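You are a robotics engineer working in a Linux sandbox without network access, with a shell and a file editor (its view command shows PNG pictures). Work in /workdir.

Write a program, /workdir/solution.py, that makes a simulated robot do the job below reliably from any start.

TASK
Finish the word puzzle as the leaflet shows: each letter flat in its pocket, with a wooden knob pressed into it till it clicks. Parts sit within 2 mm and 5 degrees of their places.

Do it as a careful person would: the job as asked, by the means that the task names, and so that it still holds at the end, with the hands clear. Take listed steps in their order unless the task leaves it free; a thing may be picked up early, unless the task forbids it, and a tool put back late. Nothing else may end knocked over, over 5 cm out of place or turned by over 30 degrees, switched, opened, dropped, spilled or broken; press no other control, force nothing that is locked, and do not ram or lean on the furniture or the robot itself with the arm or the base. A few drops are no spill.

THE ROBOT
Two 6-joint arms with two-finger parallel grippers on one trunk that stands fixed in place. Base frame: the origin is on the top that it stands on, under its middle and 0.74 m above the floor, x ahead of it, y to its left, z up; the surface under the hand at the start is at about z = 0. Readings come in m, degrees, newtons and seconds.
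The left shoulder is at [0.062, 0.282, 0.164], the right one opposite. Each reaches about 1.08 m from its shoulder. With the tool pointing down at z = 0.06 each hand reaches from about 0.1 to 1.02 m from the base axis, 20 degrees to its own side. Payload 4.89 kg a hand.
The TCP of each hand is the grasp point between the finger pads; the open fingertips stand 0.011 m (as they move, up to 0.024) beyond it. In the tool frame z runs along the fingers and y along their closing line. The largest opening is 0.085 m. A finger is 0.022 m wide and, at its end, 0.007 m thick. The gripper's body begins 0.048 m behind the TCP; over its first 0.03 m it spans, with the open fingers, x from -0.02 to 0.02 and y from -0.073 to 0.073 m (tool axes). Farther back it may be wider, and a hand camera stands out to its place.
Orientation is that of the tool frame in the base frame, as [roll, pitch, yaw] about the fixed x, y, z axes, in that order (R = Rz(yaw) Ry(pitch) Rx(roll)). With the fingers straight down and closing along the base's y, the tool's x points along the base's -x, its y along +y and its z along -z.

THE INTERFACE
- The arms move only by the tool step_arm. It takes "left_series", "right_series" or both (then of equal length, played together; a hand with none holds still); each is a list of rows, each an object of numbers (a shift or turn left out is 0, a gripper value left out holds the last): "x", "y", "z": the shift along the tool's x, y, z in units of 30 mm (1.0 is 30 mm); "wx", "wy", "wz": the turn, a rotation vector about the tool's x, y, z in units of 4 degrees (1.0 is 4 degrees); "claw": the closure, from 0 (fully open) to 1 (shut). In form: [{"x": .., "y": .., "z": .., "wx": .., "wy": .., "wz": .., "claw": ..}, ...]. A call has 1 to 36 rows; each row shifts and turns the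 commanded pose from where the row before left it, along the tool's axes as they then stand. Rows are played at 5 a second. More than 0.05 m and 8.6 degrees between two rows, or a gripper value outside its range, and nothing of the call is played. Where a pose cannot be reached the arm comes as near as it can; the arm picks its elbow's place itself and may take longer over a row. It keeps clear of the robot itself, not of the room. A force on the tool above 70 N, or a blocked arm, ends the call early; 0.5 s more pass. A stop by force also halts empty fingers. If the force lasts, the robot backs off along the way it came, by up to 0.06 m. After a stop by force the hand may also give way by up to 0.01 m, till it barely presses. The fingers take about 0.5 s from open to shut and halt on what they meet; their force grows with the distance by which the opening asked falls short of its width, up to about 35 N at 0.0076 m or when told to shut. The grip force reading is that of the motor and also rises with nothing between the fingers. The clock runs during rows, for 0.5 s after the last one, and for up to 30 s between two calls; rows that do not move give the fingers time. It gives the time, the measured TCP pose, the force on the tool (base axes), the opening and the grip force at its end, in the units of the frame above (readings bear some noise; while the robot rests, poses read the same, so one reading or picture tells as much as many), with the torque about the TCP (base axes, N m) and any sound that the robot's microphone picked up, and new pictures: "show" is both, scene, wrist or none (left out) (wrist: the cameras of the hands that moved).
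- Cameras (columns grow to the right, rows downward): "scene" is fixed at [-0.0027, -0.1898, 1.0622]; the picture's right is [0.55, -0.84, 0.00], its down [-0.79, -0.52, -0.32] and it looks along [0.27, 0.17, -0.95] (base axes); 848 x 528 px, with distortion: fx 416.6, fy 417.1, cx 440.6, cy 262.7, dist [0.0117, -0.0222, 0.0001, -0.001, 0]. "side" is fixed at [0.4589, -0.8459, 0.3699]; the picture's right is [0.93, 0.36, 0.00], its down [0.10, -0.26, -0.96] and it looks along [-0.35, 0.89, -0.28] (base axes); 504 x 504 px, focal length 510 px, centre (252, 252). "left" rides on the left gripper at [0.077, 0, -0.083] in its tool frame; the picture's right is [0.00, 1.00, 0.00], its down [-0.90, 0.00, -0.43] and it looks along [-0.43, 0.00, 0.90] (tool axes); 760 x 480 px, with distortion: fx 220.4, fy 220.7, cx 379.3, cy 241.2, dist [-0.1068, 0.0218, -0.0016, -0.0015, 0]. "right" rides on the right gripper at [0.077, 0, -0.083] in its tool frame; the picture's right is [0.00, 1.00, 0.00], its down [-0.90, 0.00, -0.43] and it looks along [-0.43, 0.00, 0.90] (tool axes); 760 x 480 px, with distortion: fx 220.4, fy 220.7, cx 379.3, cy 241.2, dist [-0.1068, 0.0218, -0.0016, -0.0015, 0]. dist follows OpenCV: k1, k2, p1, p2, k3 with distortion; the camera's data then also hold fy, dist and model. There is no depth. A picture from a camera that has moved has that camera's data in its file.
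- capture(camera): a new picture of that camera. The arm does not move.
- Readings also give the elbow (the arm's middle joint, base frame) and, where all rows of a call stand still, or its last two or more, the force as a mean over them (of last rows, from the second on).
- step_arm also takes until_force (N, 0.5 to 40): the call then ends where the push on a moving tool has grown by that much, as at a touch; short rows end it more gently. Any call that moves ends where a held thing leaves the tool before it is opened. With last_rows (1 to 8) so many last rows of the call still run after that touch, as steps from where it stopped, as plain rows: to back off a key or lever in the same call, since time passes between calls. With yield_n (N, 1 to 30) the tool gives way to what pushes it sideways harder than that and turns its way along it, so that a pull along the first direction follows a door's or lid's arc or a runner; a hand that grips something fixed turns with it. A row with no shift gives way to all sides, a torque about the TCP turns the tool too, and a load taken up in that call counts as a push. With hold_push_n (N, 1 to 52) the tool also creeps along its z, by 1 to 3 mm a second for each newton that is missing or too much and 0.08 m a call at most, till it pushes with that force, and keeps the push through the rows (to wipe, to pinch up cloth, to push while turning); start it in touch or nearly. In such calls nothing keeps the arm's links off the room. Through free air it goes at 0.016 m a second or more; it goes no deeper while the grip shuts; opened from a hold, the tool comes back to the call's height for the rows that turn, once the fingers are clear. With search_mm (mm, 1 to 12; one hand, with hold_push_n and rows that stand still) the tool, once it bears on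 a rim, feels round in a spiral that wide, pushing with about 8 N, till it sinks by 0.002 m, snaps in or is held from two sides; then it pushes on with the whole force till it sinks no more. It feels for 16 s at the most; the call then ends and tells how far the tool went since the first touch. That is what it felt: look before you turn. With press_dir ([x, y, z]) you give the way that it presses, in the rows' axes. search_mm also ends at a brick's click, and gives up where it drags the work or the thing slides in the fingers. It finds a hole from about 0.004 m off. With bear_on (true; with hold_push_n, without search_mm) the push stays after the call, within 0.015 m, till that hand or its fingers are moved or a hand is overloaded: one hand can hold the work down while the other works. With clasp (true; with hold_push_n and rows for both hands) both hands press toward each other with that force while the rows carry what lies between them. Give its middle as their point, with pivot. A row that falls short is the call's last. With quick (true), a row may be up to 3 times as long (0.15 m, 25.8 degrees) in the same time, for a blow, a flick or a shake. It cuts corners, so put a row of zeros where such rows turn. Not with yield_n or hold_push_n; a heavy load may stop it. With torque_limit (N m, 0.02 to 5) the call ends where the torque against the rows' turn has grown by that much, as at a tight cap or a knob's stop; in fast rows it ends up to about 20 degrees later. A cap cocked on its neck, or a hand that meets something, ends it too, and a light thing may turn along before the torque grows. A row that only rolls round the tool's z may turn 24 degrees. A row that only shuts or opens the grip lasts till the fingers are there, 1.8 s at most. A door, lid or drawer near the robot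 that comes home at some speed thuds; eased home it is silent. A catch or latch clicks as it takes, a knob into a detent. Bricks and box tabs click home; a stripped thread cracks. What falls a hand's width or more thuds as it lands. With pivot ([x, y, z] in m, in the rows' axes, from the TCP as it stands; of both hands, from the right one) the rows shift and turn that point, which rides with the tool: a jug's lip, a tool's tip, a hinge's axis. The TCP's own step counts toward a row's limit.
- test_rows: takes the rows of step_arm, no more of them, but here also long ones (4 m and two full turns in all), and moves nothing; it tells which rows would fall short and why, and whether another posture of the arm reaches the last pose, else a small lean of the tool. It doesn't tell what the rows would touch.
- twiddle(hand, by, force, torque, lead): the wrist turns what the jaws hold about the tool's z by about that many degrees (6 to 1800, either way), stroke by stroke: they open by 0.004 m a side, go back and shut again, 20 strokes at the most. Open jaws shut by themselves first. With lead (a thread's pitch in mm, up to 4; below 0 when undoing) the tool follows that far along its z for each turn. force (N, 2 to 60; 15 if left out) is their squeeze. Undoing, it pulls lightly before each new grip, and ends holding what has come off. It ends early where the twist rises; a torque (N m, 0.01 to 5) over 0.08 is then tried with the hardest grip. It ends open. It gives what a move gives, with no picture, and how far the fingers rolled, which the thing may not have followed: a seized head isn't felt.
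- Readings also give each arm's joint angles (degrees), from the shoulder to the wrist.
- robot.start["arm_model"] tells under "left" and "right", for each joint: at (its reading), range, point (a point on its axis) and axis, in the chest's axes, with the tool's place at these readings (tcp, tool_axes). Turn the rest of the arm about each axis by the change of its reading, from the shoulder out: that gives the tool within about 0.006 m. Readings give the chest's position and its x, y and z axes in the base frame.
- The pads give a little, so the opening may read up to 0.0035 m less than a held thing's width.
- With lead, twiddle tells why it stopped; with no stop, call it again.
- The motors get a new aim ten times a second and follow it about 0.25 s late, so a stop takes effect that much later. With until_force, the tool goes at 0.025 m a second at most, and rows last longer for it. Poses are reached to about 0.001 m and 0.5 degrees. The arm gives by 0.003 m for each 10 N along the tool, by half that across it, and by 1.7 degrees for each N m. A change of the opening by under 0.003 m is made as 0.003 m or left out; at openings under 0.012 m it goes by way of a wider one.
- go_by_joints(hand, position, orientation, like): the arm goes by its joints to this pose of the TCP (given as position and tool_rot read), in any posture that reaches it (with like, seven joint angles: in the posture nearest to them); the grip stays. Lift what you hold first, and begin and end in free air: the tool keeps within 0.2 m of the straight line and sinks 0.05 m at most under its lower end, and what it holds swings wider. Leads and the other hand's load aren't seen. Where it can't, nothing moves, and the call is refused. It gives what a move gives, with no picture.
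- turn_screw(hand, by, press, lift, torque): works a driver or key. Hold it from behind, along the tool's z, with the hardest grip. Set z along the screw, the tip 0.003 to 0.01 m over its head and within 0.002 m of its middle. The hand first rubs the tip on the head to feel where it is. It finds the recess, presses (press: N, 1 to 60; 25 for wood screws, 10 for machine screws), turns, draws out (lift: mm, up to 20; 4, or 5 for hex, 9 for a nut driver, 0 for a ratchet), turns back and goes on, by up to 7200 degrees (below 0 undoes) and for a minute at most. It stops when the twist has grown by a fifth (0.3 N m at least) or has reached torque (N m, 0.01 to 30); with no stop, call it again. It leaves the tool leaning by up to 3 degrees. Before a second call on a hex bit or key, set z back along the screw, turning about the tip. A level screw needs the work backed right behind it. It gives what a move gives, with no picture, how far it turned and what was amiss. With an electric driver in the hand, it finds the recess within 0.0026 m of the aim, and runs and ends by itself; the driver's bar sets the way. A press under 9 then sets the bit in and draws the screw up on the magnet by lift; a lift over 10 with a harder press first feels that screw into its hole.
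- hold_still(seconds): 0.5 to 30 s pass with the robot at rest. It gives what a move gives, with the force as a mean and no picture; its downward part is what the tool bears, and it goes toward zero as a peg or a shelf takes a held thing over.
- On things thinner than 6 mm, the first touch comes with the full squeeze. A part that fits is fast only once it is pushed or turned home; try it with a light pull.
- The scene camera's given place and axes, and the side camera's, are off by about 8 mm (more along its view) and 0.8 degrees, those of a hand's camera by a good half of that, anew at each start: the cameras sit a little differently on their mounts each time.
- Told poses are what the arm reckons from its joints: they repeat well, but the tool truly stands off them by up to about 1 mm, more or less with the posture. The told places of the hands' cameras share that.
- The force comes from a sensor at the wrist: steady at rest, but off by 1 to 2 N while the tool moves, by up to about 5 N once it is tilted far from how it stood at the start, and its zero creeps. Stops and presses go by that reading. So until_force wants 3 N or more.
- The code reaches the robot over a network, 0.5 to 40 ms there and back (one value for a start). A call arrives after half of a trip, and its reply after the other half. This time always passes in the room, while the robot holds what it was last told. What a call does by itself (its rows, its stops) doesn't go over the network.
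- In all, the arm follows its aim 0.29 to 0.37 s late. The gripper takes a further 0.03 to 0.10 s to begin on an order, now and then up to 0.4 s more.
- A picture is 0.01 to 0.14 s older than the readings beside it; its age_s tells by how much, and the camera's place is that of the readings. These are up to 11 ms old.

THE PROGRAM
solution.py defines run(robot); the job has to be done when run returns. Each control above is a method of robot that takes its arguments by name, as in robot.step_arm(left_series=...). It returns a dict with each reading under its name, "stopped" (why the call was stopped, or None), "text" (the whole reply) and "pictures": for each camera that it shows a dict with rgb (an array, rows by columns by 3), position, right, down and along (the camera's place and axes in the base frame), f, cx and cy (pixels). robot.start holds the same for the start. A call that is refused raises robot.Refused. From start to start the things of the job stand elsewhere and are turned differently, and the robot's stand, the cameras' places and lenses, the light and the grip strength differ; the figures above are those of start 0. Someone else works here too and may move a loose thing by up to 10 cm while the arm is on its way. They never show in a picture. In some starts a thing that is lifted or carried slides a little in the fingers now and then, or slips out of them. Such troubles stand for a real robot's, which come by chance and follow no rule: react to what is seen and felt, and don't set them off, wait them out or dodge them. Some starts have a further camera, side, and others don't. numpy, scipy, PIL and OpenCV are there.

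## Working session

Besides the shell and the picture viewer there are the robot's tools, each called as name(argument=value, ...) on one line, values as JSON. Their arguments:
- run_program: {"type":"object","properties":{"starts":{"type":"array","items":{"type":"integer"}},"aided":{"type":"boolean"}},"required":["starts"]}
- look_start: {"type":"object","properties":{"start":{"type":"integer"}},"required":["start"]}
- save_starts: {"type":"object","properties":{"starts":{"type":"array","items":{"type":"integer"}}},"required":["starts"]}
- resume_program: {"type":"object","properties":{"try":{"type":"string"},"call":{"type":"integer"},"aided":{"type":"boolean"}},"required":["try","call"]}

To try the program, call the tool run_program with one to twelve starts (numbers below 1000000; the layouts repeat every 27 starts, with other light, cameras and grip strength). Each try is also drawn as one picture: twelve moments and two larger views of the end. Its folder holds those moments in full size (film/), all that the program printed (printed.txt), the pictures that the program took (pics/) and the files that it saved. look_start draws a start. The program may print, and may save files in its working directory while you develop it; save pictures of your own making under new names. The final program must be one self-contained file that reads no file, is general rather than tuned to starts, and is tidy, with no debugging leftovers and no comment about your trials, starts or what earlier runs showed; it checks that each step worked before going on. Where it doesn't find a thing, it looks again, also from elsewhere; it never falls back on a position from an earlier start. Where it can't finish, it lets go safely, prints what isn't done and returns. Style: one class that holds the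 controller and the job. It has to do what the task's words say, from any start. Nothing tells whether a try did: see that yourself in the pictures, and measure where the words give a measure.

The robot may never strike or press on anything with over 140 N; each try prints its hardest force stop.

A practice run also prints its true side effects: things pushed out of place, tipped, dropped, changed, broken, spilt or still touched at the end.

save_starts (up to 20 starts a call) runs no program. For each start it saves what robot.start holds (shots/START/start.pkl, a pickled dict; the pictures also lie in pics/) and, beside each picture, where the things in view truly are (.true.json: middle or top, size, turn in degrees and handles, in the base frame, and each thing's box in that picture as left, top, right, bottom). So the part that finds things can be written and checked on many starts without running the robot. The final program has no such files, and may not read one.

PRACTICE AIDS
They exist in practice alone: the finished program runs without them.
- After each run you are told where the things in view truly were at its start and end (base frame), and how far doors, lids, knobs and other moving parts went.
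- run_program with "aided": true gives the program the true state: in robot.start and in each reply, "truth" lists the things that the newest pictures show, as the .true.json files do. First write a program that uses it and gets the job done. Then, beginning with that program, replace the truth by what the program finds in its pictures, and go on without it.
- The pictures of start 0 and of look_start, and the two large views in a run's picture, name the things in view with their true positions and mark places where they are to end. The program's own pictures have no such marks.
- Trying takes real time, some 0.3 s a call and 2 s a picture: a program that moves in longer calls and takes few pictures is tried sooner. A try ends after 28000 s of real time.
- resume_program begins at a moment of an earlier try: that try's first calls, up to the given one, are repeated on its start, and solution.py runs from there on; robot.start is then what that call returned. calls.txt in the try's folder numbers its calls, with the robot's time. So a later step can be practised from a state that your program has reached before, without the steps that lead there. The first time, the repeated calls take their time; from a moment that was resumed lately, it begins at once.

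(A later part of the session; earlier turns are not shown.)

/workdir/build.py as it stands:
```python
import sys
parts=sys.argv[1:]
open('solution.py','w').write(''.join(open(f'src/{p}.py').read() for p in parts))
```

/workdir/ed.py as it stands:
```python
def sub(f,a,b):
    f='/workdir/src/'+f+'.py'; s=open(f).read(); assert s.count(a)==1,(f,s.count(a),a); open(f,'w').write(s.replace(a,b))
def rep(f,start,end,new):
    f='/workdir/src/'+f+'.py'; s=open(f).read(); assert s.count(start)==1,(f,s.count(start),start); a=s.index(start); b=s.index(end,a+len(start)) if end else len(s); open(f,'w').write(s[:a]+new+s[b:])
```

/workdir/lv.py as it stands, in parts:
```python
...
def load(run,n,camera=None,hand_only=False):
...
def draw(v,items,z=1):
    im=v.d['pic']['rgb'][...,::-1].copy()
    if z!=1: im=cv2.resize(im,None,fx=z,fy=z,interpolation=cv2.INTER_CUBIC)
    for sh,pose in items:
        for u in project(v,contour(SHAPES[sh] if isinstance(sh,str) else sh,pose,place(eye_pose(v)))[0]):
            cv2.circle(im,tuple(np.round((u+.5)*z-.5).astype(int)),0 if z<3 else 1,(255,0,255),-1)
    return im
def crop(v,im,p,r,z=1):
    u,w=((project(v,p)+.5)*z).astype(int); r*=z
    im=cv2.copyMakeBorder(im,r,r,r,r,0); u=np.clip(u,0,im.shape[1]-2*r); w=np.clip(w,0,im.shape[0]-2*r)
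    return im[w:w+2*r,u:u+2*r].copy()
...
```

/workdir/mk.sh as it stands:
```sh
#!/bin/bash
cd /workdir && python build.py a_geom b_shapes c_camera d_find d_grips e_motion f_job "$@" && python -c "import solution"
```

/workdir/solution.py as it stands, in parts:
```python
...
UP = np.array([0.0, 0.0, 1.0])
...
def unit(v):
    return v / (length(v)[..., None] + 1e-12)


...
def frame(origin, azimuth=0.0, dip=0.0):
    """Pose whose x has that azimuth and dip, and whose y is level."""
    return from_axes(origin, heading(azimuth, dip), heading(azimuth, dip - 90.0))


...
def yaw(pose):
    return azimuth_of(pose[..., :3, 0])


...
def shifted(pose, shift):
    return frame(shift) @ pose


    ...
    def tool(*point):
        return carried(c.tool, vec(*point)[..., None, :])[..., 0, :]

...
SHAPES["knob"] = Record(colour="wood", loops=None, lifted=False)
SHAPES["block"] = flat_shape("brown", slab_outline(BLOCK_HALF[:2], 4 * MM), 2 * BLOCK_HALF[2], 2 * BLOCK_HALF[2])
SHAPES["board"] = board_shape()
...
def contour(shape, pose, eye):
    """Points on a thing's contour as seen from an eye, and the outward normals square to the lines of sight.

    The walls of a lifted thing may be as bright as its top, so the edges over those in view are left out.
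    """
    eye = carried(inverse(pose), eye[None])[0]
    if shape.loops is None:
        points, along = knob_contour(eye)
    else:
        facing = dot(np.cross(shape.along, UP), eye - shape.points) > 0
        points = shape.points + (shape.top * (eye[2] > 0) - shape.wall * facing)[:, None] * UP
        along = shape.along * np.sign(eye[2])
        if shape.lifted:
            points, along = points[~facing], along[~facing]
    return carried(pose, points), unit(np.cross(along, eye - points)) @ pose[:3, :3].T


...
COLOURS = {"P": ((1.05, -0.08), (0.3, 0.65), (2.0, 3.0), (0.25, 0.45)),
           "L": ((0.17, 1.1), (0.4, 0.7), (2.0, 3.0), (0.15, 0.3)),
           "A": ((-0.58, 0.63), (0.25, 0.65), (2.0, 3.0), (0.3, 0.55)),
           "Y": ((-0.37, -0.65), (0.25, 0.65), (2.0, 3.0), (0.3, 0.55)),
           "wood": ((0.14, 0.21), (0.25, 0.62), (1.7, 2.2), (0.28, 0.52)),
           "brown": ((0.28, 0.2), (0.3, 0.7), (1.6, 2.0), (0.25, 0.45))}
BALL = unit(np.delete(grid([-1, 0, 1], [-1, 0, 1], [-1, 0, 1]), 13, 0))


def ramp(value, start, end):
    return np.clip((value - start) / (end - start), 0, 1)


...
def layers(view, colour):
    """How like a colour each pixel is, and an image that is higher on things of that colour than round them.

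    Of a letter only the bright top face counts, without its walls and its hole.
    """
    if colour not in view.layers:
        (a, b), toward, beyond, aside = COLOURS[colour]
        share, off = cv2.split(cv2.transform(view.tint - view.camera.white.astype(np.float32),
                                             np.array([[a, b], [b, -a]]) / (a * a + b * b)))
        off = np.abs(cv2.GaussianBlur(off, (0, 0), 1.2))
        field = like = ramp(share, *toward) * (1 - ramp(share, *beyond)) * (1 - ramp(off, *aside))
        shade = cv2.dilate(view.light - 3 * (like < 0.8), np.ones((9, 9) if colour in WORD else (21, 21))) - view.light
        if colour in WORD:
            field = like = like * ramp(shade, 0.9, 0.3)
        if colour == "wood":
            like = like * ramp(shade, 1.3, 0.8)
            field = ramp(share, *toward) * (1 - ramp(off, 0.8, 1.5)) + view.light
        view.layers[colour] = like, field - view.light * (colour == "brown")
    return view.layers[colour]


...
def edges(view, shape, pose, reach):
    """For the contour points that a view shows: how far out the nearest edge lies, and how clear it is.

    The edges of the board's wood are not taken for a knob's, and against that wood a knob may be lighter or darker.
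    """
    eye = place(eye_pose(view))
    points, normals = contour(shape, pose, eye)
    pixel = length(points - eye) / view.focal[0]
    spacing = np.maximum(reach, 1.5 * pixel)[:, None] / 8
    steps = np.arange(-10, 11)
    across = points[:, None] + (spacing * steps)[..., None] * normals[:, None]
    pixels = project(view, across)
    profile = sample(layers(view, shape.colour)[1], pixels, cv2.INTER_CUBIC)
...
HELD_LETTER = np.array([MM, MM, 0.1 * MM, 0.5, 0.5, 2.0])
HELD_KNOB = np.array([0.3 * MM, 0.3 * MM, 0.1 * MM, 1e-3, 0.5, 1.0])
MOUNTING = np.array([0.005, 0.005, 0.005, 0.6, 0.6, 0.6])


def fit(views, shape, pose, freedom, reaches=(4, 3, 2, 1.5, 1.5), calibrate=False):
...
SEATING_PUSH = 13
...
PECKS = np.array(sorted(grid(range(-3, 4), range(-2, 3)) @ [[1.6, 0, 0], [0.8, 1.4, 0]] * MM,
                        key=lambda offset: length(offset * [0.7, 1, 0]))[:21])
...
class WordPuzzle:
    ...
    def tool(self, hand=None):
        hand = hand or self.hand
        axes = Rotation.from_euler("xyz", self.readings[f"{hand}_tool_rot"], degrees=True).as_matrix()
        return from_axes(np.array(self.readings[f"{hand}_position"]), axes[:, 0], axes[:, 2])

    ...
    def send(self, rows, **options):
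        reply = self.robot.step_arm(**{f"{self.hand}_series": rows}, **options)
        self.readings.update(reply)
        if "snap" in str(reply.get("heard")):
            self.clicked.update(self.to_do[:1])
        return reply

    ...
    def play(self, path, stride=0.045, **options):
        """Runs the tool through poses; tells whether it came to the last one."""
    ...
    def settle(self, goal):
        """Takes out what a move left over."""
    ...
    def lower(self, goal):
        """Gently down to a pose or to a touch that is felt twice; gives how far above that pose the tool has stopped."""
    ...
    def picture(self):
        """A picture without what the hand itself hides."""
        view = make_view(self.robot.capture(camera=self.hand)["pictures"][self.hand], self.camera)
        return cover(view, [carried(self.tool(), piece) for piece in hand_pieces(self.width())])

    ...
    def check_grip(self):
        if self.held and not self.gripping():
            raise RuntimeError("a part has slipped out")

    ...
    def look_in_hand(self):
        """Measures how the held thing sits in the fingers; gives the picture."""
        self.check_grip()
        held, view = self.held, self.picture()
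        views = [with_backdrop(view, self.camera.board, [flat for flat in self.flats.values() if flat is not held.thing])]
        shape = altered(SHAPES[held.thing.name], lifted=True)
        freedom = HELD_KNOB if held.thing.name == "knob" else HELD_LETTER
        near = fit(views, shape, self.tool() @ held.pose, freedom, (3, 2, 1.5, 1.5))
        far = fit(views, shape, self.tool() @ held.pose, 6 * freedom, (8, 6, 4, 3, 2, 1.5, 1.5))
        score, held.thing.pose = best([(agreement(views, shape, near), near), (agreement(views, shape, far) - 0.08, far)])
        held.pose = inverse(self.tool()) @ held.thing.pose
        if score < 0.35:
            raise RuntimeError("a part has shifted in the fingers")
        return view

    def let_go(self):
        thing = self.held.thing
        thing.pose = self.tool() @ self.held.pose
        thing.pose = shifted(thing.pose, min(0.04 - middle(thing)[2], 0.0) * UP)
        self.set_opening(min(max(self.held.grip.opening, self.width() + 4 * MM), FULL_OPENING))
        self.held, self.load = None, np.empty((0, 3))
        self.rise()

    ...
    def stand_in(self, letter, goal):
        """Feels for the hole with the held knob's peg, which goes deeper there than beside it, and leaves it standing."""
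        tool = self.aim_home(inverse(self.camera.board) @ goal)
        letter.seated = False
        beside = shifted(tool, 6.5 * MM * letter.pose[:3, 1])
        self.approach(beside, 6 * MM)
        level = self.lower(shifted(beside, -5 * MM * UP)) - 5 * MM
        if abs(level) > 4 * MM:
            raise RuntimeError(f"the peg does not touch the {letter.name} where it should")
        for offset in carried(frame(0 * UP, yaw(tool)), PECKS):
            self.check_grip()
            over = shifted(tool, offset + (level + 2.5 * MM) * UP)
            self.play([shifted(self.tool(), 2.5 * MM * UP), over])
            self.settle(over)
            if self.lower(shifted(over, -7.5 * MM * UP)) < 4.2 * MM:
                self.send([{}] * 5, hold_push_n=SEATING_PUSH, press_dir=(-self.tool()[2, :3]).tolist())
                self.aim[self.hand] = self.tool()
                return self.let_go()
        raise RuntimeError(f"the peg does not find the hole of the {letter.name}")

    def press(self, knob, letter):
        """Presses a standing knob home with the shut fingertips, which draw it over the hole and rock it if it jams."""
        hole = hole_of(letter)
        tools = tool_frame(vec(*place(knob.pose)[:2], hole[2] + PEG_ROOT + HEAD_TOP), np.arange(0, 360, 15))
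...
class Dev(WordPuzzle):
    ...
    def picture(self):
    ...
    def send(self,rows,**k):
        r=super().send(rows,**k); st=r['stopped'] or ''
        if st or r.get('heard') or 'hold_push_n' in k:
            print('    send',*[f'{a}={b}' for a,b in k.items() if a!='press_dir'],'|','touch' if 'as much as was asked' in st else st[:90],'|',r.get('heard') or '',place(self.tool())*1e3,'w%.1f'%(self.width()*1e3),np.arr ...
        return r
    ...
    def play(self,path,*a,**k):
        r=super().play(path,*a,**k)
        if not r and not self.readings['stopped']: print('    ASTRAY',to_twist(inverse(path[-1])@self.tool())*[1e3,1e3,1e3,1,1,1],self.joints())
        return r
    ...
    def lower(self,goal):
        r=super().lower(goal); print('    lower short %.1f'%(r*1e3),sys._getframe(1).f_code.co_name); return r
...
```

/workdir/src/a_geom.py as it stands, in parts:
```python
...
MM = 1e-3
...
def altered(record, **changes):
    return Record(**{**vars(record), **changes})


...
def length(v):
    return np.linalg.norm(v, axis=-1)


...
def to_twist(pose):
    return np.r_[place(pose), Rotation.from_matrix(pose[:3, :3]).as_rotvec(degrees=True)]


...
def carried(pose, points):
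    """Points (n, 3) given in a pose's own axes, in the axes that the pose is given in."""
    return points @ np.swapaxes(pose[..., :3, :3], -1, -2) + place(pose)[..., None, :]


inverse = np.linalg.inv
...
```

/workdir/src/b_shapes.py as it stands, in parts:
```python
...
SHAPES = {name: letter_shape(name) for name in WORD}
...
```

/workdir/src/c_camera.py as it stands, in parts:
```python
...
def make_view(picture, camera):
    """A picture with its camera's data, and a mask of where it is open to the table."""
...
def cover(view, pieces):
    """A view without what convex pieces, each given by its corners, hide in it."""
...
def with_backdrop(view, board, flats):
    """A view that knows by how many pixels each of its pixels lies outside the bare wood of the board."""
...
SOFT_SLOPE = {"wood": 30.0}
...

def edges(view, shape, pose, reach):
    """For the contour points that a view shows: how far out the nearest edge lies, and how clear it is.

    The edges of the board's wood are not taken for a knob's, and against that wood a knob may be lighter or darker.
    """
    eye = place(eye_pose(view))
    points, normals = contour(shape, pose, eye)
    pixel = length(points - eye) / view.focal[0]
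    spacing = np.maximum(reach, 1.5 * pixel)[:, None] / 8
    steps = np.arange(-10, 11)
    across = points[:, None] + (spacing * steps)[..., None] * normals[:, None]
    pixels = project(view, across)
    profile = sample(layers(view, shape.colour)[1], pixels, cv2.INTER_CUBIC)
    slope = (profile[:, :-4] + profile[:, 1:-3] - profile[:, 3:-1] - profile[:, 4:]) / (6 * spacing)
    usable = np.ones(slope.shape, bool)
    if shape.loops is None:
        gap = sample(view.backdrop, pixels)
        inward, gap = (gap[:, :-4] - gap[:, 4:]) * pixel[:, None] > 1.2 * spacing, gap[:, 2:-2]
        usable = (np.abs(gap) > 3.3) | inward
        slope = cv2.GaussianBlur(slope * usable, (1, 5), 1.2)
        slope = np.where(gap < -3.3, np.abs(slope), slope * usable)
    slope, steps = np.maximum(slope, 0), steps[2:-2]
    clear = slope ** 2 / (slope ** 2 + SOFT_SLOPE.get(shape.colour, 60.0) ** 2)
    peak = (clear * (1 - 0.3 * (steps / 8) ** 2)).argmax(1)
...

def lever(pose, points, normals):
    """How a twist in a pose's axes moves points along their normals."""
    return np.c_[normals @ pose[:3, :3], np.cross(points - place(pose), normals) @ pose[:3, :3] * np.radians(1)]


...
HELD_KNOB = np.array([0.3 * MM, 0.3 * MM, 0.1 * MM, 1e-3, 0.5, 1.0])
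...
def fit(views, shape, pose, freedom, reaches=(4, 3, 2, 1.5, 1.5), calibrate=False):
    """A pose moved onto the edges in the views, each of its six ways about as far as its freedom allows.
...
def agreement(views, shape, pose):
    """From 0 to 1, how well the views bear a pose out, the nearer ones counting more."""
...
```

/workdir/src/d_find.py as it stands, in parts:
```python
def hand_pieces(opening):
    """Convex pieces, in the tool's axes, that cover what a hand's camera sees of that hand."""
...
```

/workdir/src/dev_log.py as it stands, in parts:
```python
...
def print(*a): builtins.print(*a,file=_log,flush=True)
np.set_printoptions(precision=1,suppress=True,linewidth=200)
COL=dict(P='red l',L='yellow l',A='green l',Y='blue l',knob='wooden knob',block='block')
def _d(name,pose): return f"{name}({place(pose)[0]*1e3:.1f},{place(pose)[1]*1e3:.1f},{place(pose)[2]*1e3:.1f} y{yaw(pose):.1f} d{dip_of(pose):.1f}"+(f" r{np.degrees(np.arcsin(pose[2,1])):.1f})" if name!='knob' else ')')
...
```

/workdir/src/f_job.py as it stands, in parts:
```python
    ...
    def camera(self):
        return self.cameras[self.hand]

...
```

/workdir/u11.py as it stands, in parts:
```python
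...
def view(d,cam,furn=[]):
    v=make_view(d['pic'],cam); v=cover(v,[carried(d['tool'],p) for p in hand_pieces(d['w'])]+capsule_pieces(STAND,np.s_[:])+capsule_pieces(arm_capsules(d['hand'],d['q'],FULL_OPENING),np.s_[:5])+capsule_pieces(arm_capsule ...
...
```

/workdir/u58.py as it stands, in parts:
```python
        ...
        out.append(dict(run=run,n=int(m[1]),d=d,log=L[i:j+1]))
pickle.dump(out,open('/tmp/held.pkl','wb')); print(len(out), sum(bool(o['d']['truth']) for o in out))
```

View /tmp/a.png

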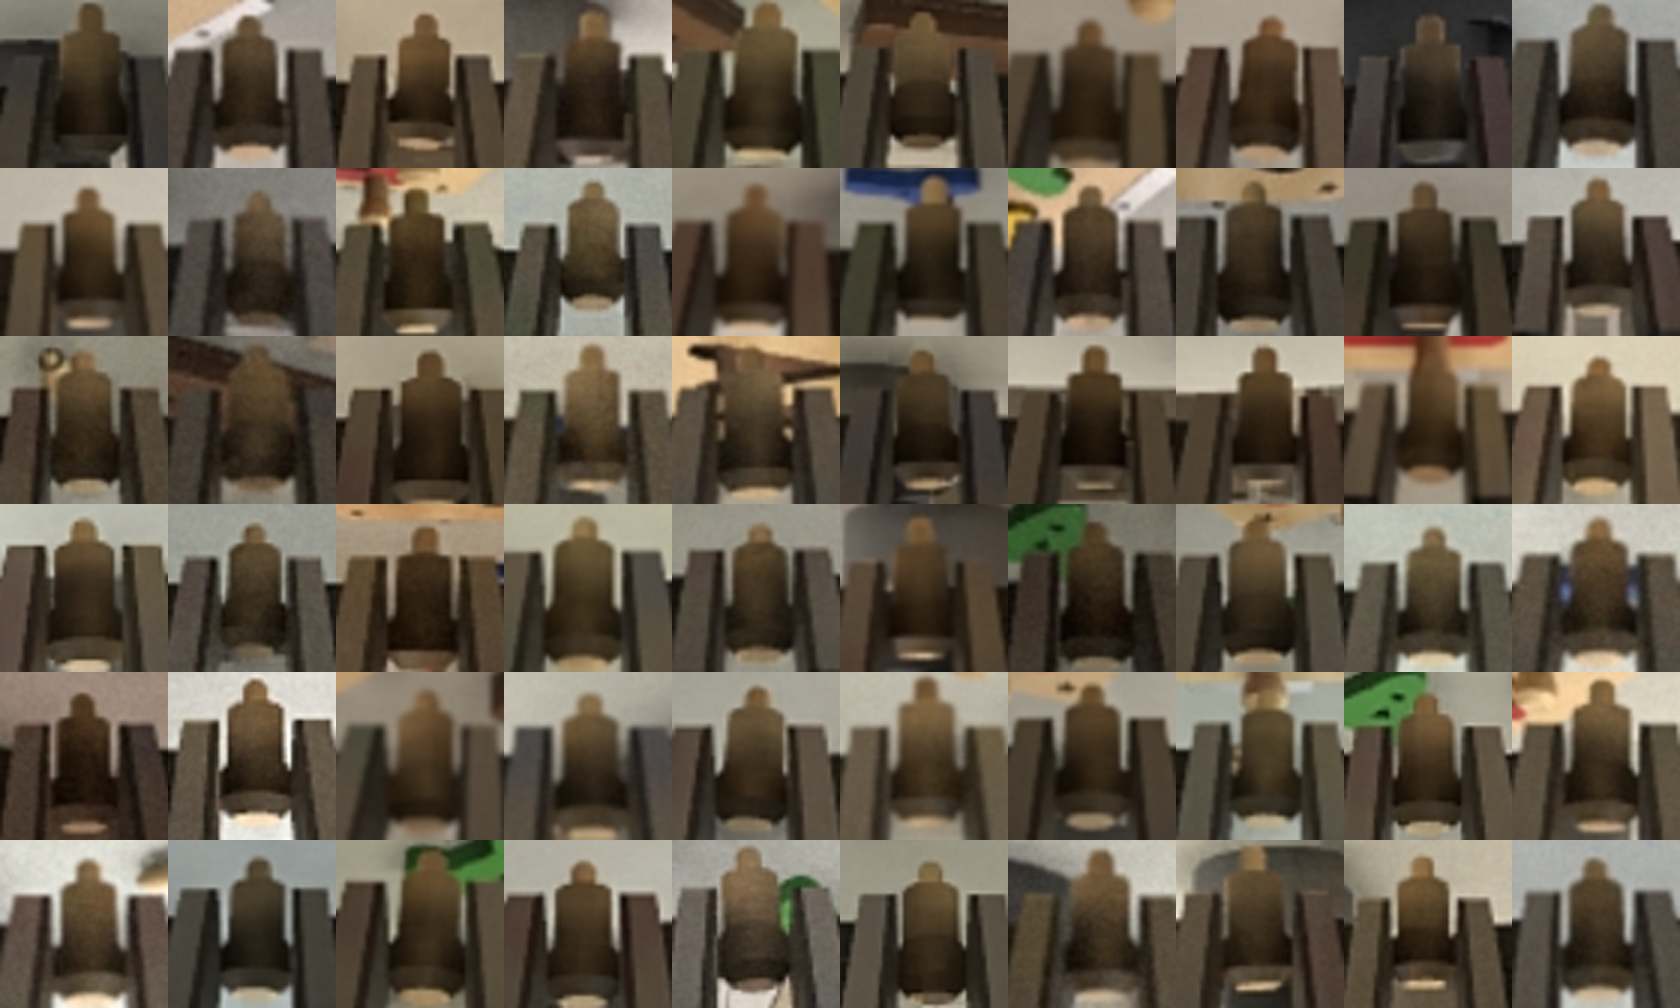

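```bash
cd /workdir && cat > u60.py <<'EOF'
import lv,sys
from lv import *
H=pickle.load(open('/tmp/held.pkl','rb'))
layers0,contour0=lv.layers,lv.contour
opt={}
def layers(view,colour):
    if colour!='held': return layers0(view,colour)
    like,field=layers0(view,'wood')
    return like,opt['a']*(field-view.light)-opt['b']*view.light
def contour(shape,pose,eye):
    p,n=contour0(shape,pose,eye); return p-n*opt['inset']*MM,n
lv.layers=layers; lv.contour=contour
s=open('src/c_camera.py').read(); a=s.index('def edges'); b=s.index('def lever')
e=s[a:b].replace("if shape.loops is None:","if shape.colour=='held':\n        slope=np.abs(cv2.GaussianBlur(slope,(1,5),1.2)) if opt['abs'] else cv2.GaussianBlur(slope,(1,5),1.2)\n    elif shape.loops is None:")
lv.opt=opt; exec(e,lv.__dict__); lv.SOFT_SLOPE['held']=60.
VAR=eval(sys.argv[1])
R={k:[] for k in VAR}
for h in H[::int(sys.argv[2])]:
    d=h['d']; pic=dict(d['pic']); pic['rgb']=cv2.imdecode(pic['rgb'],1) if pic['rgb'].ndim<3 else pic['rgb']
    v=cover(make_view(pic,d['camera']),[carried(d['tool'],p) for p in hand_pieces(d['w'])]); p0=d['tool']@d['held'].pose
    views=[with_backdrop(v,v.camera.board,list(d['flats'].values()))]
    for k in VAR:
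        opt.update(a=k[1],b=k[2],inset=k[3],abs=k[4]); shape=altered(SHAPES['knob'],lifted=True,colour=k[0])
        near=fit(views,shape,p0,HELD_KNOB,(3,2,1.5,1.5)); far=fit(views,shape,p0,6*HELD_KNOB,(8,6,4,3,2,1.5,1.5))
        err=[np.nan]*6
        if d['truth']:
            err=[]
            for p in (near,far):
                c=carried(p,np.array([[.009,0,0]]))[0]; t=min([t for t in d['truth'] if t['name']=='wooden knob'] or [dict(centre=[np.nan]*3)],key=lambda t:length(c-t['centre']))
                err+=list((c-t['centre'])@p0[:3,:3]*1e3)
        R[k].append([agreement(views,shape,near),agreement(views,shape,far),*(to_twist(inverse(p0)@near)*[1e3,1e3,1e3,1,1,1])[[0,1,5]],*(to_twist(inverse(p0)@far)*[1e3,1e3,1e3,1,1,1])[[0,1,2,4,5]],*err])
pickle.dump(R,open('/tmp/R.pkl','wb'))
print('near far | near x y rz | far x y z ry rz | err near xyz, far xyz')
for k,r in R.items():
    r=np.array(r); m=np.nanmedian(r,0); print(k,'far taken',(r[:,1]-.08>r[:,0]).mean().round(2),'p5',np.percentile(r[:,0],[1,5,25]).round(2)); print('  med',m); print('  p90',np.nanpercentile(np.abs(r-m),90,axis=0))
EOF
time python u60.py "[('wood',0,0,0,0),('wood',0,0,.5,0),('held',0,1,.5,1),('held',0,1,.9,1),('held',1,1,.5,1),('held',1,1,.5,0),('held',.5,1,.7,1)]" 2
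```

```text
near far | near x y rz | far x y z ry rz | err near xyz, far xyz
('wood', 0, 0, 0, 0) far taken 0.2 p5 [0.35 0.55 0.73]
  med [ 0.87  0.89  0.18 -0.08 -0.04  0.43 -0.16 -0.18  0.6   0.47 -0.39  0.06  0.18 -0.16 -0.05 -0.17]
  p90 [0.26 0.2  1.   0.56 1.52 1.74 1.98 0.42 3.84 3.64 1.3  0.89 0.9  0.97 2.04 1.37]
('wood', 0, 0, 0.5, 0) far taken 0.12 p5 [0.39 0.5  0.75]
  med [ 0.87  0.88  0.07  0.02  0.03 -0.01  0.15  0.29 -2.43 -0.24 -0.43 -0.04  0.19 -0.69  0.11  0.59]
  p90 [0.23 0.19 1.   0.64 1.58 1.6  1.44 0.54 3.38 3.63 1.29 0.98 0.86 0.99 1.61 1.27]
('held', 0, 1, 0.5, 1) far taken 0.04 p5 [0.3  0.5  0.71]
  med [ 0.81  0.71  0.23 -0.03  0.05  1.56 -0.4  -0.27  2.93  0.62 -0.34  0.05  0.19  0.76  0.01 -0.67]
  p90 [0.21 0.26 0.88 0.75 1.51 2.4  1.68 0.51 5.8  6.15 1.38 1.13 0.84 1.94 1.63 1.96]
('held', 0, 1, 0.9, 1) far taken 0.02 p5 [0.38 0.53 0.68]
  med [ 0.79  0.72  0.33  0.06  0.13  1.36  0.07 -0.24  0.75 -0.02 -0.22  0.1   0.19  0.67  0.12 -0.16]
  p90 [0.19 0.23 0.8  0.62 1.51 2.07 1.18 0.79 5.3  4.88 1.23 0.97 0.84 1.59 1.18 1.74]
('held', 1, 1, 0.5, 1) far taken 0.02 p5 [0.51 0.62 0.81]
  med [ 0.89  0.86  0.18 -0.02 -0.02  0.5  -0.15 -0.09 -1.38  0.03 -0.41 -0.    0.2  -0.31  0.05  0.32]
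  p90 [0.19 0.17 0.96 0.74 1.72 1.79 1.52 0.53 5.5  3.45 1.05 1.06 0.87 1.37 1.53 1.57]
('held', 1, 1, 0.5, 0) far taken 0.14 p5 [0.25 0.39 0.72]
  med [ 0.84  0.82  0.22 -0.07 -0.06  0.54 -0.15 -0.15 -0.87  0.19 -0.42 -0.08  0.18 -0.25 -0.01  0.29]
  p90 [0.24 0.22 0.95 0.76 1.73 1.91 1.58 0.5  5.54 5.23 1.23 1.12 0.86 1.31 1.63 1.43]
('held', 0.5, 1, 0.7, 1) far taken 0.02 p5 [0.47 0.6  0.77]
  med [ 0.86  0.8   0.19  0.03  0.03  0.86 -0.   -0.14 -1.33 -0.04 -0.39  0.02  0.19 -0.09  0.06  0.32]
  p90 [0.18 0.22 0.97 0.68 1.55 1.93 1.26 0.72 5.59 3.78 1.13 1.   0.86 1.58 1.37 1.69]
real	0m42.523s
user	0m42.317s
sys	0m0.175s
```

```bash
cd /workdir && sed -i 's/far=fit(views,shape,p0,6\*HELD_KNOB,(8,6,4,3,2,1.5,1.5))/far=fit(views,shape,p0,HELD_KNOB*(k[5] if len(k)>5 else 6),(8,6,4,3,2,1.5,1.5))/' u60.py && time python u60.py "[('wood',0,0,0,0,(6,2,1,1,1,6)),('wood',0,0,.3,0,(6,2,1,1,1,6)),('held',1,1,.3,1,(6,2,1,1,1,6)),('held',1,1,.5,1,(6,2,1,1,1,6)),('held',1,.5,.3,1,(6,2,1,1,1,6)),('held',1,1,0,1,(6,2,1,1,1,6))]" 1
```

```text
near far | near x y rz | far x y z ry rz | err near xyz, far xyz
('wood', 0, 0, 0, 0, (6, 2, 1, 1, 1, 6)) far taken 0.16 p5 [0.36 0.54 0.74]
  med [ 0.89  0.89  0.25 -0.07 -0.07  0.42 -0.16 -0.01  0.07  0.42 -0.54 -0.01  0.09 -0.49 -0.05  0.07]
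  p90 [0.26 0.23 0.98 0.55 1.49 1.69 1.07 0.02 0.2  3.91 1.13 1.04 0.84 1.03 1.61 0.86]
('wood', 0, 0, 0.3, 0, (6, 2, 1, 1, 1, 6)) far taken 0.07 p5 [0.39 0.53 0.79]
  med [ 0.9   0.9   0.24 -0.05 -0.01  0.32 -0.06  0.   -0.04  0.29 -0.54  0.02  0.12 -0.57  0.03  0.11]
  p90 [0.27 0.23 1.1  0.65 1.6  1.61 1.06 0.02 0.22 3.28 1.02 1.1  0.81 0.98 1.48 0.84]
('held', 1, 1, 0.3, 1, (6, 2, 1, 1, 1, 6)) far taken 0.03 p5 [0.49 0.65 0.82]
  med [ 0.91  0.9   0.24 -0.05  0.01  0.43 -0.18 -0.01  0.    0.55 -0.46  0.    0.11 -0.42 -0.02  0.11]
  p90 [0.18 0.18 0.98 0.75 1.64 1.6  1.29 0.02 0.23 2.79 1.08 1.14 0.81 0.99 1.66 0.87]
('held', 1, 1, 0.5, 1, (6, 2, 1, 1, 1, 6)) far taken 0.02 p5 [0.53 0.64 0.8 ]
  med [ 0.89  0.87  0.24 -0.02  0.03  0.47 -0.09  0.   -0.07  0.28 -0.44  0.03  0.13 -0.35  0.03  0.12]
  p90 [0.17 0.19 1.04 0.73 1.62 1.6  1.03 0.02 0.2  2.72 0.88 1.13 0.82 0.92 1.5  0.86]
('held', 1, 0.5, 0.3, 1, (6, 2, 1, 1, 1, 6)) far taken 0.03 p5 [0.44 0.62 0.8 ]
  med [ 0.89  0.89  0.24 -0.05  0.01  0.35 -0.2  -0.   -0.01  0.44 -0.45  0.01  0.1  -0.49 -0.05  0.1 ]
  p90 [0.2  0.19 0.98 0.76 1.65 1.55 1.26 0.02 0.23 2.7  1.18 1.15 0.81 1.   1.62 0.84]
('held', 1, 1, 0, 1, (6, 2, 1, 1, 1, 6)) far taken 0.09 p5 [0.45 0.63 0.81]
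  med [ 0.9   0.9   0.18 -0.05 -0.06  0.48 -0.29 -0.02  0.1   0.6  -0.49  0.03  0.1  -0.42 -0.16  0.07]
  p90 [0.2  0.2  0.82 0.54 1.51 1.62 1.25 0.02 0.2  3.73 1.21 0.96 0.83 1.17 1.7  0.85]
real	1m18.145s
user	1m16.498s
sys	0m0.210s
```

```bash
cd /workdir && cat > u61.py <<'EOF'
import sys; sys.argv=['',"[('held',1,1,.5,1,(6,2,1,1,1,6))]",'1000']
exec(open('u60.py').read().replace("pickle.dump(R,open('/tmp/R.pkl','wb'))",''))
R=pickle.load(open('/tmp/R.pkl','rb')); A=np.array(R[('held',1,1,.5,1,(6,2,1,1,1,6))]); B=np.array(R[('wood',0,0,0,0,(6,2,1,1,1,6))])
ids=[i for i in range(len(H)) if A[i,1]-.08>A[i,0] or A[i,0]<.58 or B[i,0]<.45 or (H[i]['run'],H[i]['n']) in [('040_start169',75),('038_start146',23),('040_start26',52),('040_start163',48)]]
T=[]
for i in ids[:32]:
    d=H[i]['d']; pic=dict(d['pic']); pic['rgb']=cv2.imdecode(pic['rgb'],1) if pic['rgb'].ndim<3 else pic['rgb']
    v=cover(make_view(pic,d['camera']),[carried(d['tool'],p) for p in hand_pieces(d['w'])]); p0=d['tool']@d['held'].pose; v.d=dict(pic=pic)
    shape=altered(SHAPES['knob'],lifted=True,colour='held')
    p=fit([v],shape,p0,HELD_KNOB*(6,2,1,1,1,6),(8,6,4,3,2,1.5,1.5)) if A[i,1]-.08>A[i,0] else fit([v],shape,p0,HELD_KNOB,(3,2,1.5,1.5))
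    t=crop(v,draw(v,[(shape,p)],4),carried(p0,np.array([[.009,0,0]]))[0],30,4)
    cv2.putText(t,f"{H[i]['run'][:3]}_{H[i]['run'][9:]} {H[i]['n']}",(2,14),0,.5,(255,0,0),2); cv2.putText(t,"%.2f %.2f | %.2f %.2f"%(*A[i,:2],*B[i,:2]),(2,232),0,.6,(0,0,255),2); T.append(t)
print(len(ids))
while len(T)%8: T.append(T[0]*0)
cv2.imwrite('/tmp/a.png',np.vstack([np.hstack(T[i:i+8]) for i in range(0,len(T),8)]))
EOF
python u61.py | tail -1
```

```text
27
```

View /tmp/a.png

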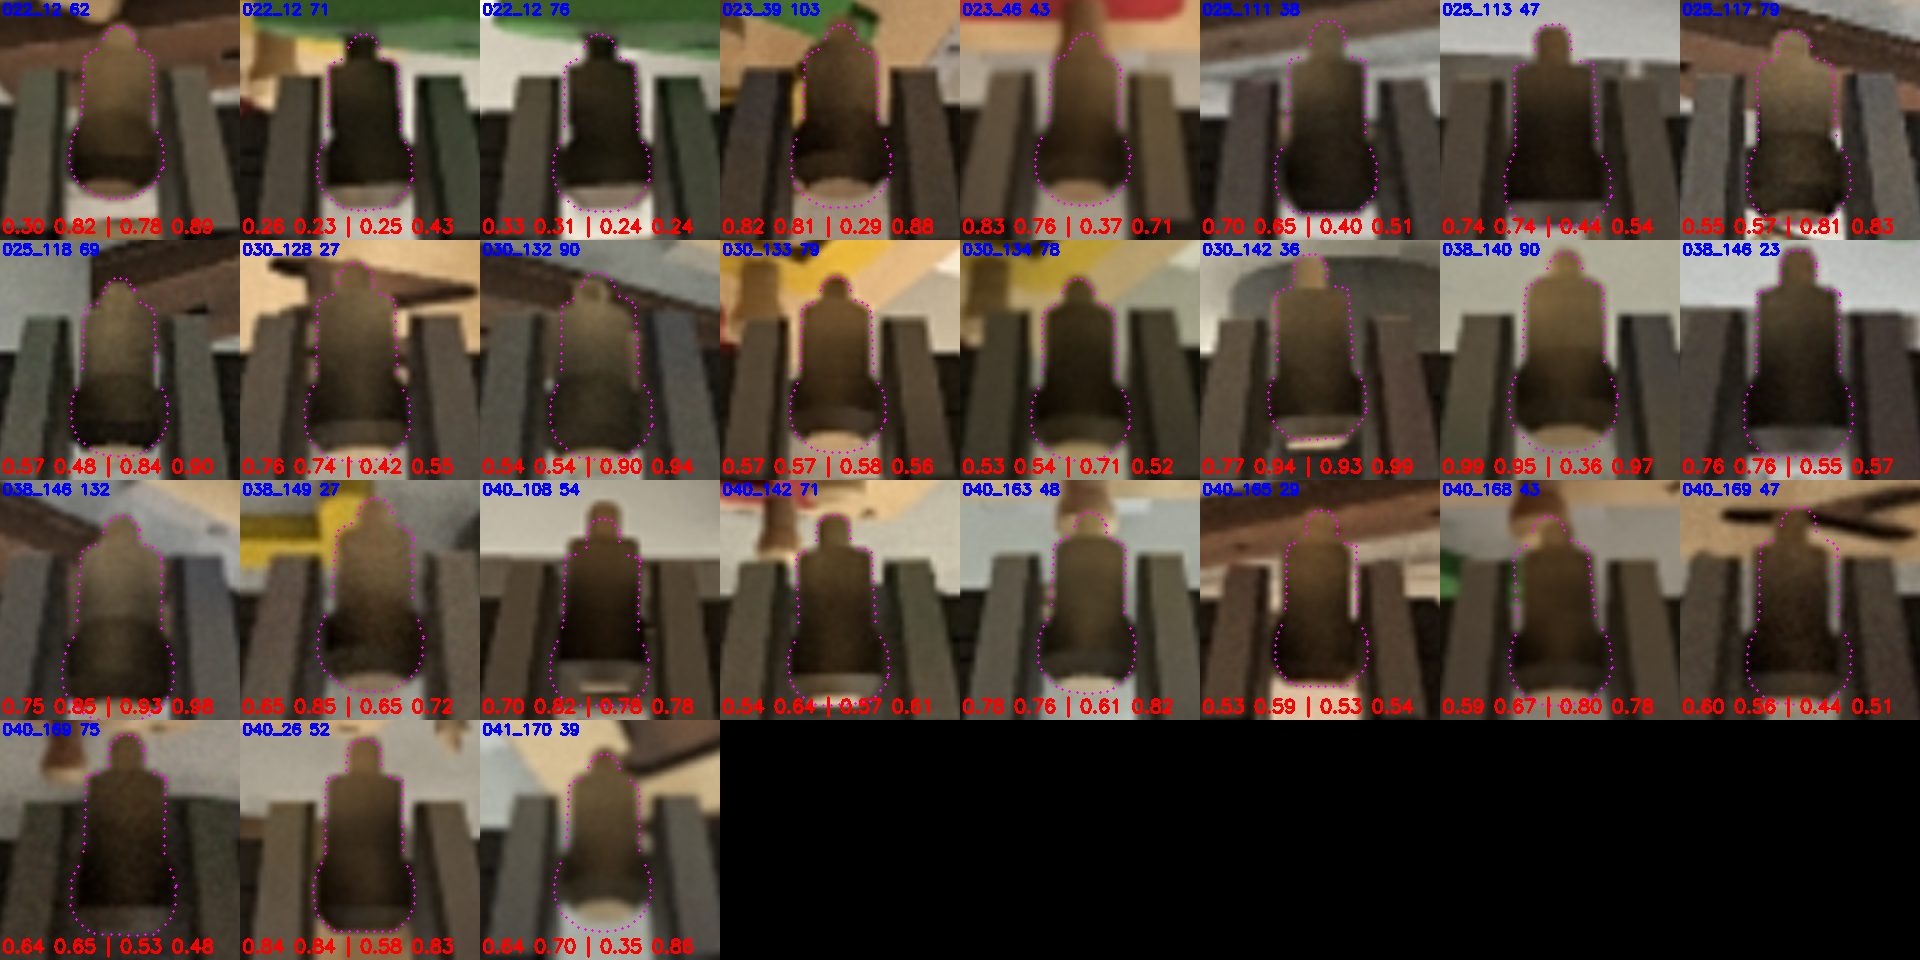

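```bash
cd /workdir && cat > u62.py <<'EOF'
import re,glob,numpy as np
seqs=[]; let=[]
for f in sorted(glob.glob('runs/0[2-4]*/log.txt')):
    if f[5:8]<'022' or f[5:8]=='042': continue
    cur=[]
    for l in open(f):
        m=re.match(r'\s+lower short (\S+) stand_in',l)
        if m: cur.append(float(m[1]))
        elif cur and l.startswith(('inspect','Setback')): seqs.append((f[5:-8],cur,l[:7])); cur=[]
        m=re.search(r'<look ([\d.]+)> <look ([\d.]+)>\s+in hand v(\d+) w([\d.]+) \[(.*?)\] ([PLAY])\((.*?)\)(.*)',l)
        if m and float(m[2])-.08>float(m[1]): let.append((f[5:-8],*m.groups()))
for r,s,e in seqs:
    if len(s)>4 or any(x>5.5 for x in s[1:]): print(r,s,e)
miss=np.array([x for r,s,e in seqs for x in s[1:-1] if len(s)<20]); hit=np.array([s[-1] for r,s,e in seqs if 1<len(s)<20])
print('miss',np.percentile(miss,[0,2,10,50,90,98,100]),'hit',np.percentile(hit,[0,10,50,90,95,98,100]))
print('level',np.percentile([s[0]-5 for r,s,e in seqs],[0,2,10,50,90,98,100]))
for l in let: print(*l)
EOF
python u62.py | cut -c1-200
```

```text
022_start20 [4.6, 4.8, 4.6, 4.7, 4.5, 3.1] inspect
022_start22 [4.6, 4.8, 4.7, 4.7, 4.8, 4.7, 4.9, 4.7, 2.8] inspect
025_start124 [6.0, 4.8, 5.1, 4.8, 3.4] inspect
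030_start130 [5.5, 4.9, 4.8, 4.4, 4.7, 4.4, 4.6, 4.4, 4.5, 4.7, 4.7, 3.0] inspect
030_start134 [4.9, 4.7, 4.2, 4.8, -0.3] inspect
040_start146 [4.2, 4.8, 4.8, 4.9, 4.7, 2.4] inspect
040_start169 [5.3, 5.0, 4.8, 4.9, 4.8, 3.7] inspect
040_start26 [8.1, 4.7, 4.6, 4.4, 3.1] inspect
041_start173 [5.0, 4.9, 4.4, 7.1, 6.9, 7.1, 7.2, 7.0, 5.6, 6.0, 4.8, 5.0, 4.5, 4.5, 4.6, 4.6, 4.4, 4.4, 5.0, 5.2, 4.6, 6.2] Setback
041_start181 [5.4, 4.8, 4.9, 4.8, 5.0, 4.7, 4.8, 7.5, 7.8, 5.1, 4.6, 4.6, 4.5, 4.6, 4.7, 4.4, 4.2, 4.3, 4.2, 4.6, 4.7, 4.4] Setback
miss [4.2  4.2  4.5  4.8  5.02 5.2  5.3 ] hit [-0.3  2.6  3.4  3.8  3.9  4.   4.1]
level [-4.3   -0.4    0.     0.7    1.4    1.952  3.9  ]
022_start13 0.81 0.90 91 15.6 -0.2  1.4 -1.3 -0.7 -4.7  1.1 Y 218.3,64.2,55.0 y-89.2 d-4.5 r-0.8  [err [ 1.4  0.6 -1.5] tyaw -90.0 tilt 0]
022_start14 0.00 0.22 68 15.7  -0.2 -14.   -0.1   0.9   0.   -0.1 P 150.9,272.3,56.0 y-90.0 d0.2 r1.0  [err [-6.2  1.4 14.5] tyaw -92.0 tilt 41]
022_start16 0.82 0.92 69 15.7 -0.9 -0.3 -0.1 -4.7 -0.   0.6 Y 263.7,116.3,54.8 y-89.3 d-0.1 r-5.0  [err [-0.8  0.3  0.3] tyaw -89.0 tilt 0]
022_start17 0.86 0.96 71 15.5 -0.3 -1.4 -0.1 -5.1 -0.2 -0.2 Y 261.8,15.9,55.4 y-90.6 d-0.1 r-5.2  [err [-0.7  0.9 -0.2] tyaw -90.0 tilt 0]
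022_start20 0.81 0.95 79 15.6 -0.  -3.3 -2.  -1.5  0.7  0.1 Y 209.6,-34.8,54.0 y-89.9 d1.1 r-1.4  [err [-1.3  0.1 -1.5] tyaw -90.0 tilt 0]
022_start23 0.86 0.96 74 15.5  1.1 -1.5 -1.5 -1.5  0.2  0.3 Y 214.4,-36.4,54.2 y-90.1 d0.8 r-1.4  [err [ 0.5 -0.5 -1.3] tyaw -90.0 tilt 1]
023_start13 0.77 0.87 71 15.6  0.3  1.9 -1.2 -0.8 -4.9  0.3 Y 218.0,64.6,53.4 y-89.9 d-5.0 r-0.8  [err [ 1.   0.1 -1.1] tyaw -91.0 tilt 0]
023_start46 0.86 0.97 67 15.7  0.9  0.5 -0.1 -4.5 -0.1 -2.4 Y 264.9,13.1,55.5 y-92.1 d-0.1 r-4.3  [err [-0.7 -0.9 -0. ] tyaw -90.0 tilt 0]
025_start113 0.16 0.98 55 54.0 -3.2 -8.6 -1.1 -8.1  6.3  0.1 A 155.3,82.7,53.1 y-90.2 d6.2 r-8.0  
025_start115 0.85 0.94 75 15.7  0.9  0.8 -1.3 -1.8  1.2 -0.5 Y 165.9,-38.9,54.0 y-90.7 d1.5 r-1.8  
025_start116 0.81 0.96 74 15.6 -0.4  0.8 -0.1 -4.5 -0.3 -0.7 Y 264.8,65.5,55.2 y-91.2 d-0.1 r-4.5  
025_start118 0.18 0.99 59 54.0  3.3 -6.9 -0.9 -9.1 -7.5 -1.1 A 257.9,174.8,54.7 y-90.4 d-7.6 r-9.0  
030_start130 0.69 0.82 19 45.1 -0.2  0.8 -0.8  5.   3.1  0.1 P 217.3,172.8,54.6 y-89.8 d3.2 r5.0  
030_start131 0.14 1.00 63 53.9  4.2 -7.1 -0.8 -7.4 -6.8 -0.  A 210.4,22.9,56.3 y-89.3 d-6.9 r-7.8  
030_start132 0.87 0.96 78 15.5  0.9  0.  -2.  -1.4  0.1  0.1 Y 164.9,-37.3,52.9 y-89.9 d0.4 r-1.6  
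030_start134 0.44 0.62 31 15.7  0.5  1.6 -0.8  7.   2.6  1.7 L 218.6,107.7,55.6 y-87.9 d2.2 r7.2  
030_start134 0.84 0.95 86 15.7  0.5  2.5 -0.  -4.3 -0.  -1.1 Y 216.4,-37.1,55.3 y-91.5 d-0.3 r-4.5  
038_start138 0.81 0.98 79 68.3 -4.4  2.2 -0.1  2.3  6.6 -3.6 Y 215.9,-32.4,55.1 y-93.7 d6.5 r2.0  
038_start141 0.85 0.95 74 15.6 -0.9 -2.4 -1.6 -1.4  1.4 -0.1 Y 262.9,16.3,54.8 y-90.4 d1.6 r-1.4  
038_start144 0.83 0.95 67 15.6 -0.6  0.1 -0.1 -5.1 -0.1 -0.5 Y 216.0,-33.4,53.6 y-90.9 d-0.3 r-5.1  
040_start165 0.71 0.83 15 45.1  1.1  1.3 -0.6  5.2  2.1  1.4 P 213.9,171.3,55.8 y-88.2 d2.4 r5.3  
040_start165 0.69 0.77 16 45.1 -0.2 -2.3  0.  -0.9  0.2 -0.7 P 211.9,172.5,55.2 y-90.8 d0.4 r-0.9  
040_start165 0.77 0.87 73 15.7  0.9 -1.  -1.2 -3.6 -0.6  0.1 Y 213.1,-37.3,53.8 y-89.7 d-0.2 r-3.4  
040_start166 0.87 0.99 54 53.9  2.1 -3.5 -0.8 -5.1 -5.8 -0.2 A 262.5,74.8,52.8 y-89.7 d-5.8 r-5.2  
040_start167 0.86 0.96 75 15.6 -0.6 -0.3 -1.5 -1.7 -1.5  0.1 Y 164.1,16.4,53.9 y-90.0 d-1.5 r-1.6  
040_start168 0.83 0.95 71 15.6 -0.6 -0.7 -1.9 -1.1  0.5 -0.3 Y 264.7,16.5,53.4 y-90.4 d0.5 r-1.2  
041_start170 0.76 0.96 76 15.6 -0.6  1.5 -0.1 -5.6 -0.2 -1.2 Y 266.4,65.7,55.0 y-91.5 d-0.5 r-5.6  
041_start174 0.39 0.59 41 15.5 -2.1  1.7 -0.6  6.6  1.2  0.1 L 216.4,113.1,55.0 y-90.3 d0.9 r6.3  
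041_start175 0.84 0.95 71 15.6  0.7 -2.5 -2.  -1.5  0.2 -0.1 Y 211.0,62.8,52.4 y-90.1 d0.1 r-1.5  
041_start178 0.35 0.57 38 15.6  0.8  0.5 -0.9  7.2  1.2 -1.  L 265.5,257.4,53.4 y-91.0 d1.3 r7.4  
041_start178 0.81 0.92 74 15.6  1.3  0.9 -0.1 -3.6  0.6 -0.6 Y 265.2,112.6,55.1 y-90.5 d0.6 r-3.6  
041_start180 0.85 0.93 73 15.6  0.6  0.4 -0.1 -4.4  0.4 -0.7 Y 264.4,63.6,55.1 y-90.9 d0.7 r-4.6  
041_start181 0.85 1.00 71 15.6  0.5  1.4 -2.4 -2.3  0.6  0.  Y 266.8,12.6,51.4 y-90.0 d0.7 r-2.3  
```

```bash
cd /workdir && cat > e61.py <<'EOF'
from ed import *
sub('c_camera','''           "brown": ((0.28, 0.2), (0.3, 0.7), (1.6, 2.0), (0.25, 0.45))}
''','''           "brown": ((0.28, 0.2), (0.3, 0.7), (1.6, 2.0), (0.25, 0.45))}
COLOURS["shaded wood"] = COLOURS["wood"]
# Which of them are mostly lighter (1) or darker (-1) than what lies round them.
LIGHTER = {"wood": 1, "shaded wood": -1, "brown": -1}
''')
sub('c_camera','''        if colour == "wood":
            like = like * ramp(shade, 1.3, 0.8)
            field = ramp(share, *toward) * (1 - ramp(off, 0.8, 1.5)) + view.light
        view.layers[colour] = like, field - view.light * (colour == "brown")''','''        if "wood" in colour:
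            like = like * ramp(shade, 1.3, 0.8)
            field = ramp(share, *toward) * (1 - ramp(off, 0.8, 1.5))
        view.layers[colour] = like, field + view.light * LIGHTER.get(colour, 0)''')
sub('c_camera','''    if shape.loops is None:
        gap = sample''','''    if shape.loops is None and shape.lifted:
        slope = np.abs(cv2.GaussianBlur(slope, (1, 5), 1.2))
    elif shape.loops is None:
        gap = sample''')
sub('c_camera','''    The edges of the board's wood are not taken for a knob's, and against that wood a knob may be lighter or darker.
''','''    The edges of the board's wood are not taken for a knob's. Against that wood, and in the fingers against anything,
    a knob may be lighter or darker.
''')
sub('c_camera','''HELD_KNOB = np.array([0.3 * MM, 0.3 * MM, 0.1 * MM, 1e-3, 0.5, 1.0])
''','''HELD_KNOB = np.array([0.3 * MM, 0.3 * MM, 0.1 * MM, 1e-3, 0.5, 1.0])
SLID_LETTER = 6 * HELD_LETTER
SLID_KNOB = np.array([2 * MM, 0.6 * MM, 0.1 * MM, 1e-3, 0.5, 6.0])
''')
sub('b_shapes','''    The walls of a lifted thing may be as bright as its top, so the edges over those in view are left out.
    """''','''    The walls of a lifted letter may be as bright as its top, so the edges over those in view are left out.
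    A lifted knob is dark in the hand's shade, and looks a little slimmer.
    """''')
sub('b_shapes','''    return carried(pose, points), unit(np.cross(along, eye - points)) @ pose[:3, :3].T
''','''    normals = unit(np.cross(along, eye - points))
    return carried(pose, points - 0.5 * MM * (shape.lifted and shape.loops is None) * normals), normals @ pose[:3, :3].T
''')
sub('b_shapes','''SHAPES["block"] =''','''LIFTED = {name: altered(shape, lifted=True, colour="shaded wood" if name == "knob" else name)
          for name, shape in SHAPES.items()}
SHAPES["block"] =''')
rep('f_job','''        held, view = self.held, self.picture()''','''    def let_go''','''        held, view = self.held, self.picture()
        shape, pose = LIFTED[held.thing.name], self.tool() @ held.pose
        firm, slid = (HELD_KNOB, SLID_KNOB) if held.thing.name == "knob" else (HELD_LETTER, SLID_LETTER)
        near, far = fit([view], shape, pose, firm, (3, 2, 1.5, 1.5)), fit([view], shape, pose, slid, (8, 6, 4, 3, 2, 1.5, 1.5))
        near_score, far_score = agreement([view], shape, near), agreement([view], shape, far)
        held.thing.pose = far if far_score > near_score + 0.2 else near
        held.pose = inverse(self.tool()) @ held.thing.pose
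        if max(near_score, far_score) < 0.38:
            raise RuntimeError("a part has shifted in the fingers")
        return view

''')
rep('f_job','''        for offset in carried(frame(0 * UP, yaw(tool)), PECKS):''','''        raise RuntimeError(f"the peg does not find''','''        for offset in carried(frame(0 * UP, yaw(tool)), PECKS):
            self.check_grip()
            last, over = self.tool(), shifted(tool, offset + (level + 2.5 * MM) * UP)
            self.play([shifted(last, 2.5 * MM * UP), over])
            self.settle(over)
            depth = 5 * MM - self.lower(shifted(over, -7.5 * MM * UP))
            caught_before = depth < -1.2 * MM and offset.any()
            if caught_before:
                self.play([shifted(last, -depth * UP)])
            if caught_before or depth > 0.8 * MM:
                self.send([{}] * 5, hold_push_n=SEATING_PUSH, press_dir=(-self.tool()[2, :3]).tolist())
                self.aim[self.hand] = self.tool()
                return self.let_go()
''')
sub('f_job','''        """Feels for the hole with the held knob's peg, which goes deeper there than beside it, and leaves it standing."""
''','''        """Feels for the hole with the held knob's peg, which goes deeper there than beside it, and leaves it standing.

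        A peg may also catch in the hole without going deep; then it is held up early at the next try.
        """
''')
EOF
python e61.py && ./mk.sh dev_log && awk 'length>125' solution.py | head -5; grep -h -o "<look [0-9.]*> <look [0-9.]*>    in hand v[0-9]* w[0-9.]* \[[^]]*\] [PLAY]" runs/0[2-4]*/log.txt | awk '{gsub(">","");m=$2>$4?$2:$4; if(m<0.55)print m,$NF}' | sort | tr '\n' ' '
```

```text
        near, far = fit([view], shape, pose, firm, (3, 2, 1.5, 1.5)), fit([view], shape, pose, slid, (8, 6, 4, 3, 2, 1.5, 1.5))
def _d(name,pose): return f"{name}({place(pose)[0]*1e3:.1f},{place(pose)[1]*1e3:.1f},{place(pose)[2]*1e3:.1f} y{yaw(pose):.1f} d{dip_of(pose):.1f}"+(f" r{np.degrees(np.arcsin(pose[2,1])):.1f})" if name!='knob' else ')')
        pickle.dump(dict(pic=pic,tool=self.tool(),w=self.width(),hand=self.hand,tag=sys._getframe(1).f_code.co_name,truth=self.truth,q=self.joints(),camera=self.camera,cameras=self.cameras,flats=self.flats,knobs=self.knobs,fixed=self.fixed,furniture=self.furniture,held=self.held),open(f'v_{self.n:03d}.pkl','wb')); self.n+=1
            print('    send',*[f'{a}={b}' for a,b in k.items() if a!='press_dir'],'|','touch' if 'as much as was asked' in st else st[:90],'|',r.get('heard') or '',place(self.tool())*1e3,'w%.1f'%(self.width()*1e3),np.array(r.get(self.hand+'_mean force',r[self.hand+'_wrist_force'])))
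        print('ROLL' if n.depth>0 else 'SHOVE',self.hand,_d('knob',knob.pose),n.stroke*1e3,f'az{yaw(n.tool):.0f} lean{-dip_of(n.tool):.0f} v{self.n}'); super().nudge_clear(knob,n)
0.00 L 0.00 L 0.00 L 0.11 P 0.22 P 0.39 L 0.40 L 0.41 L 0.42 L 0.43 L 0.44 L 0.44 P 0.45 L 0.48 L 0.49 L 0.49 L 0.50 P 0.51 L 0.52 L 0.52 L 0.54 L 
```

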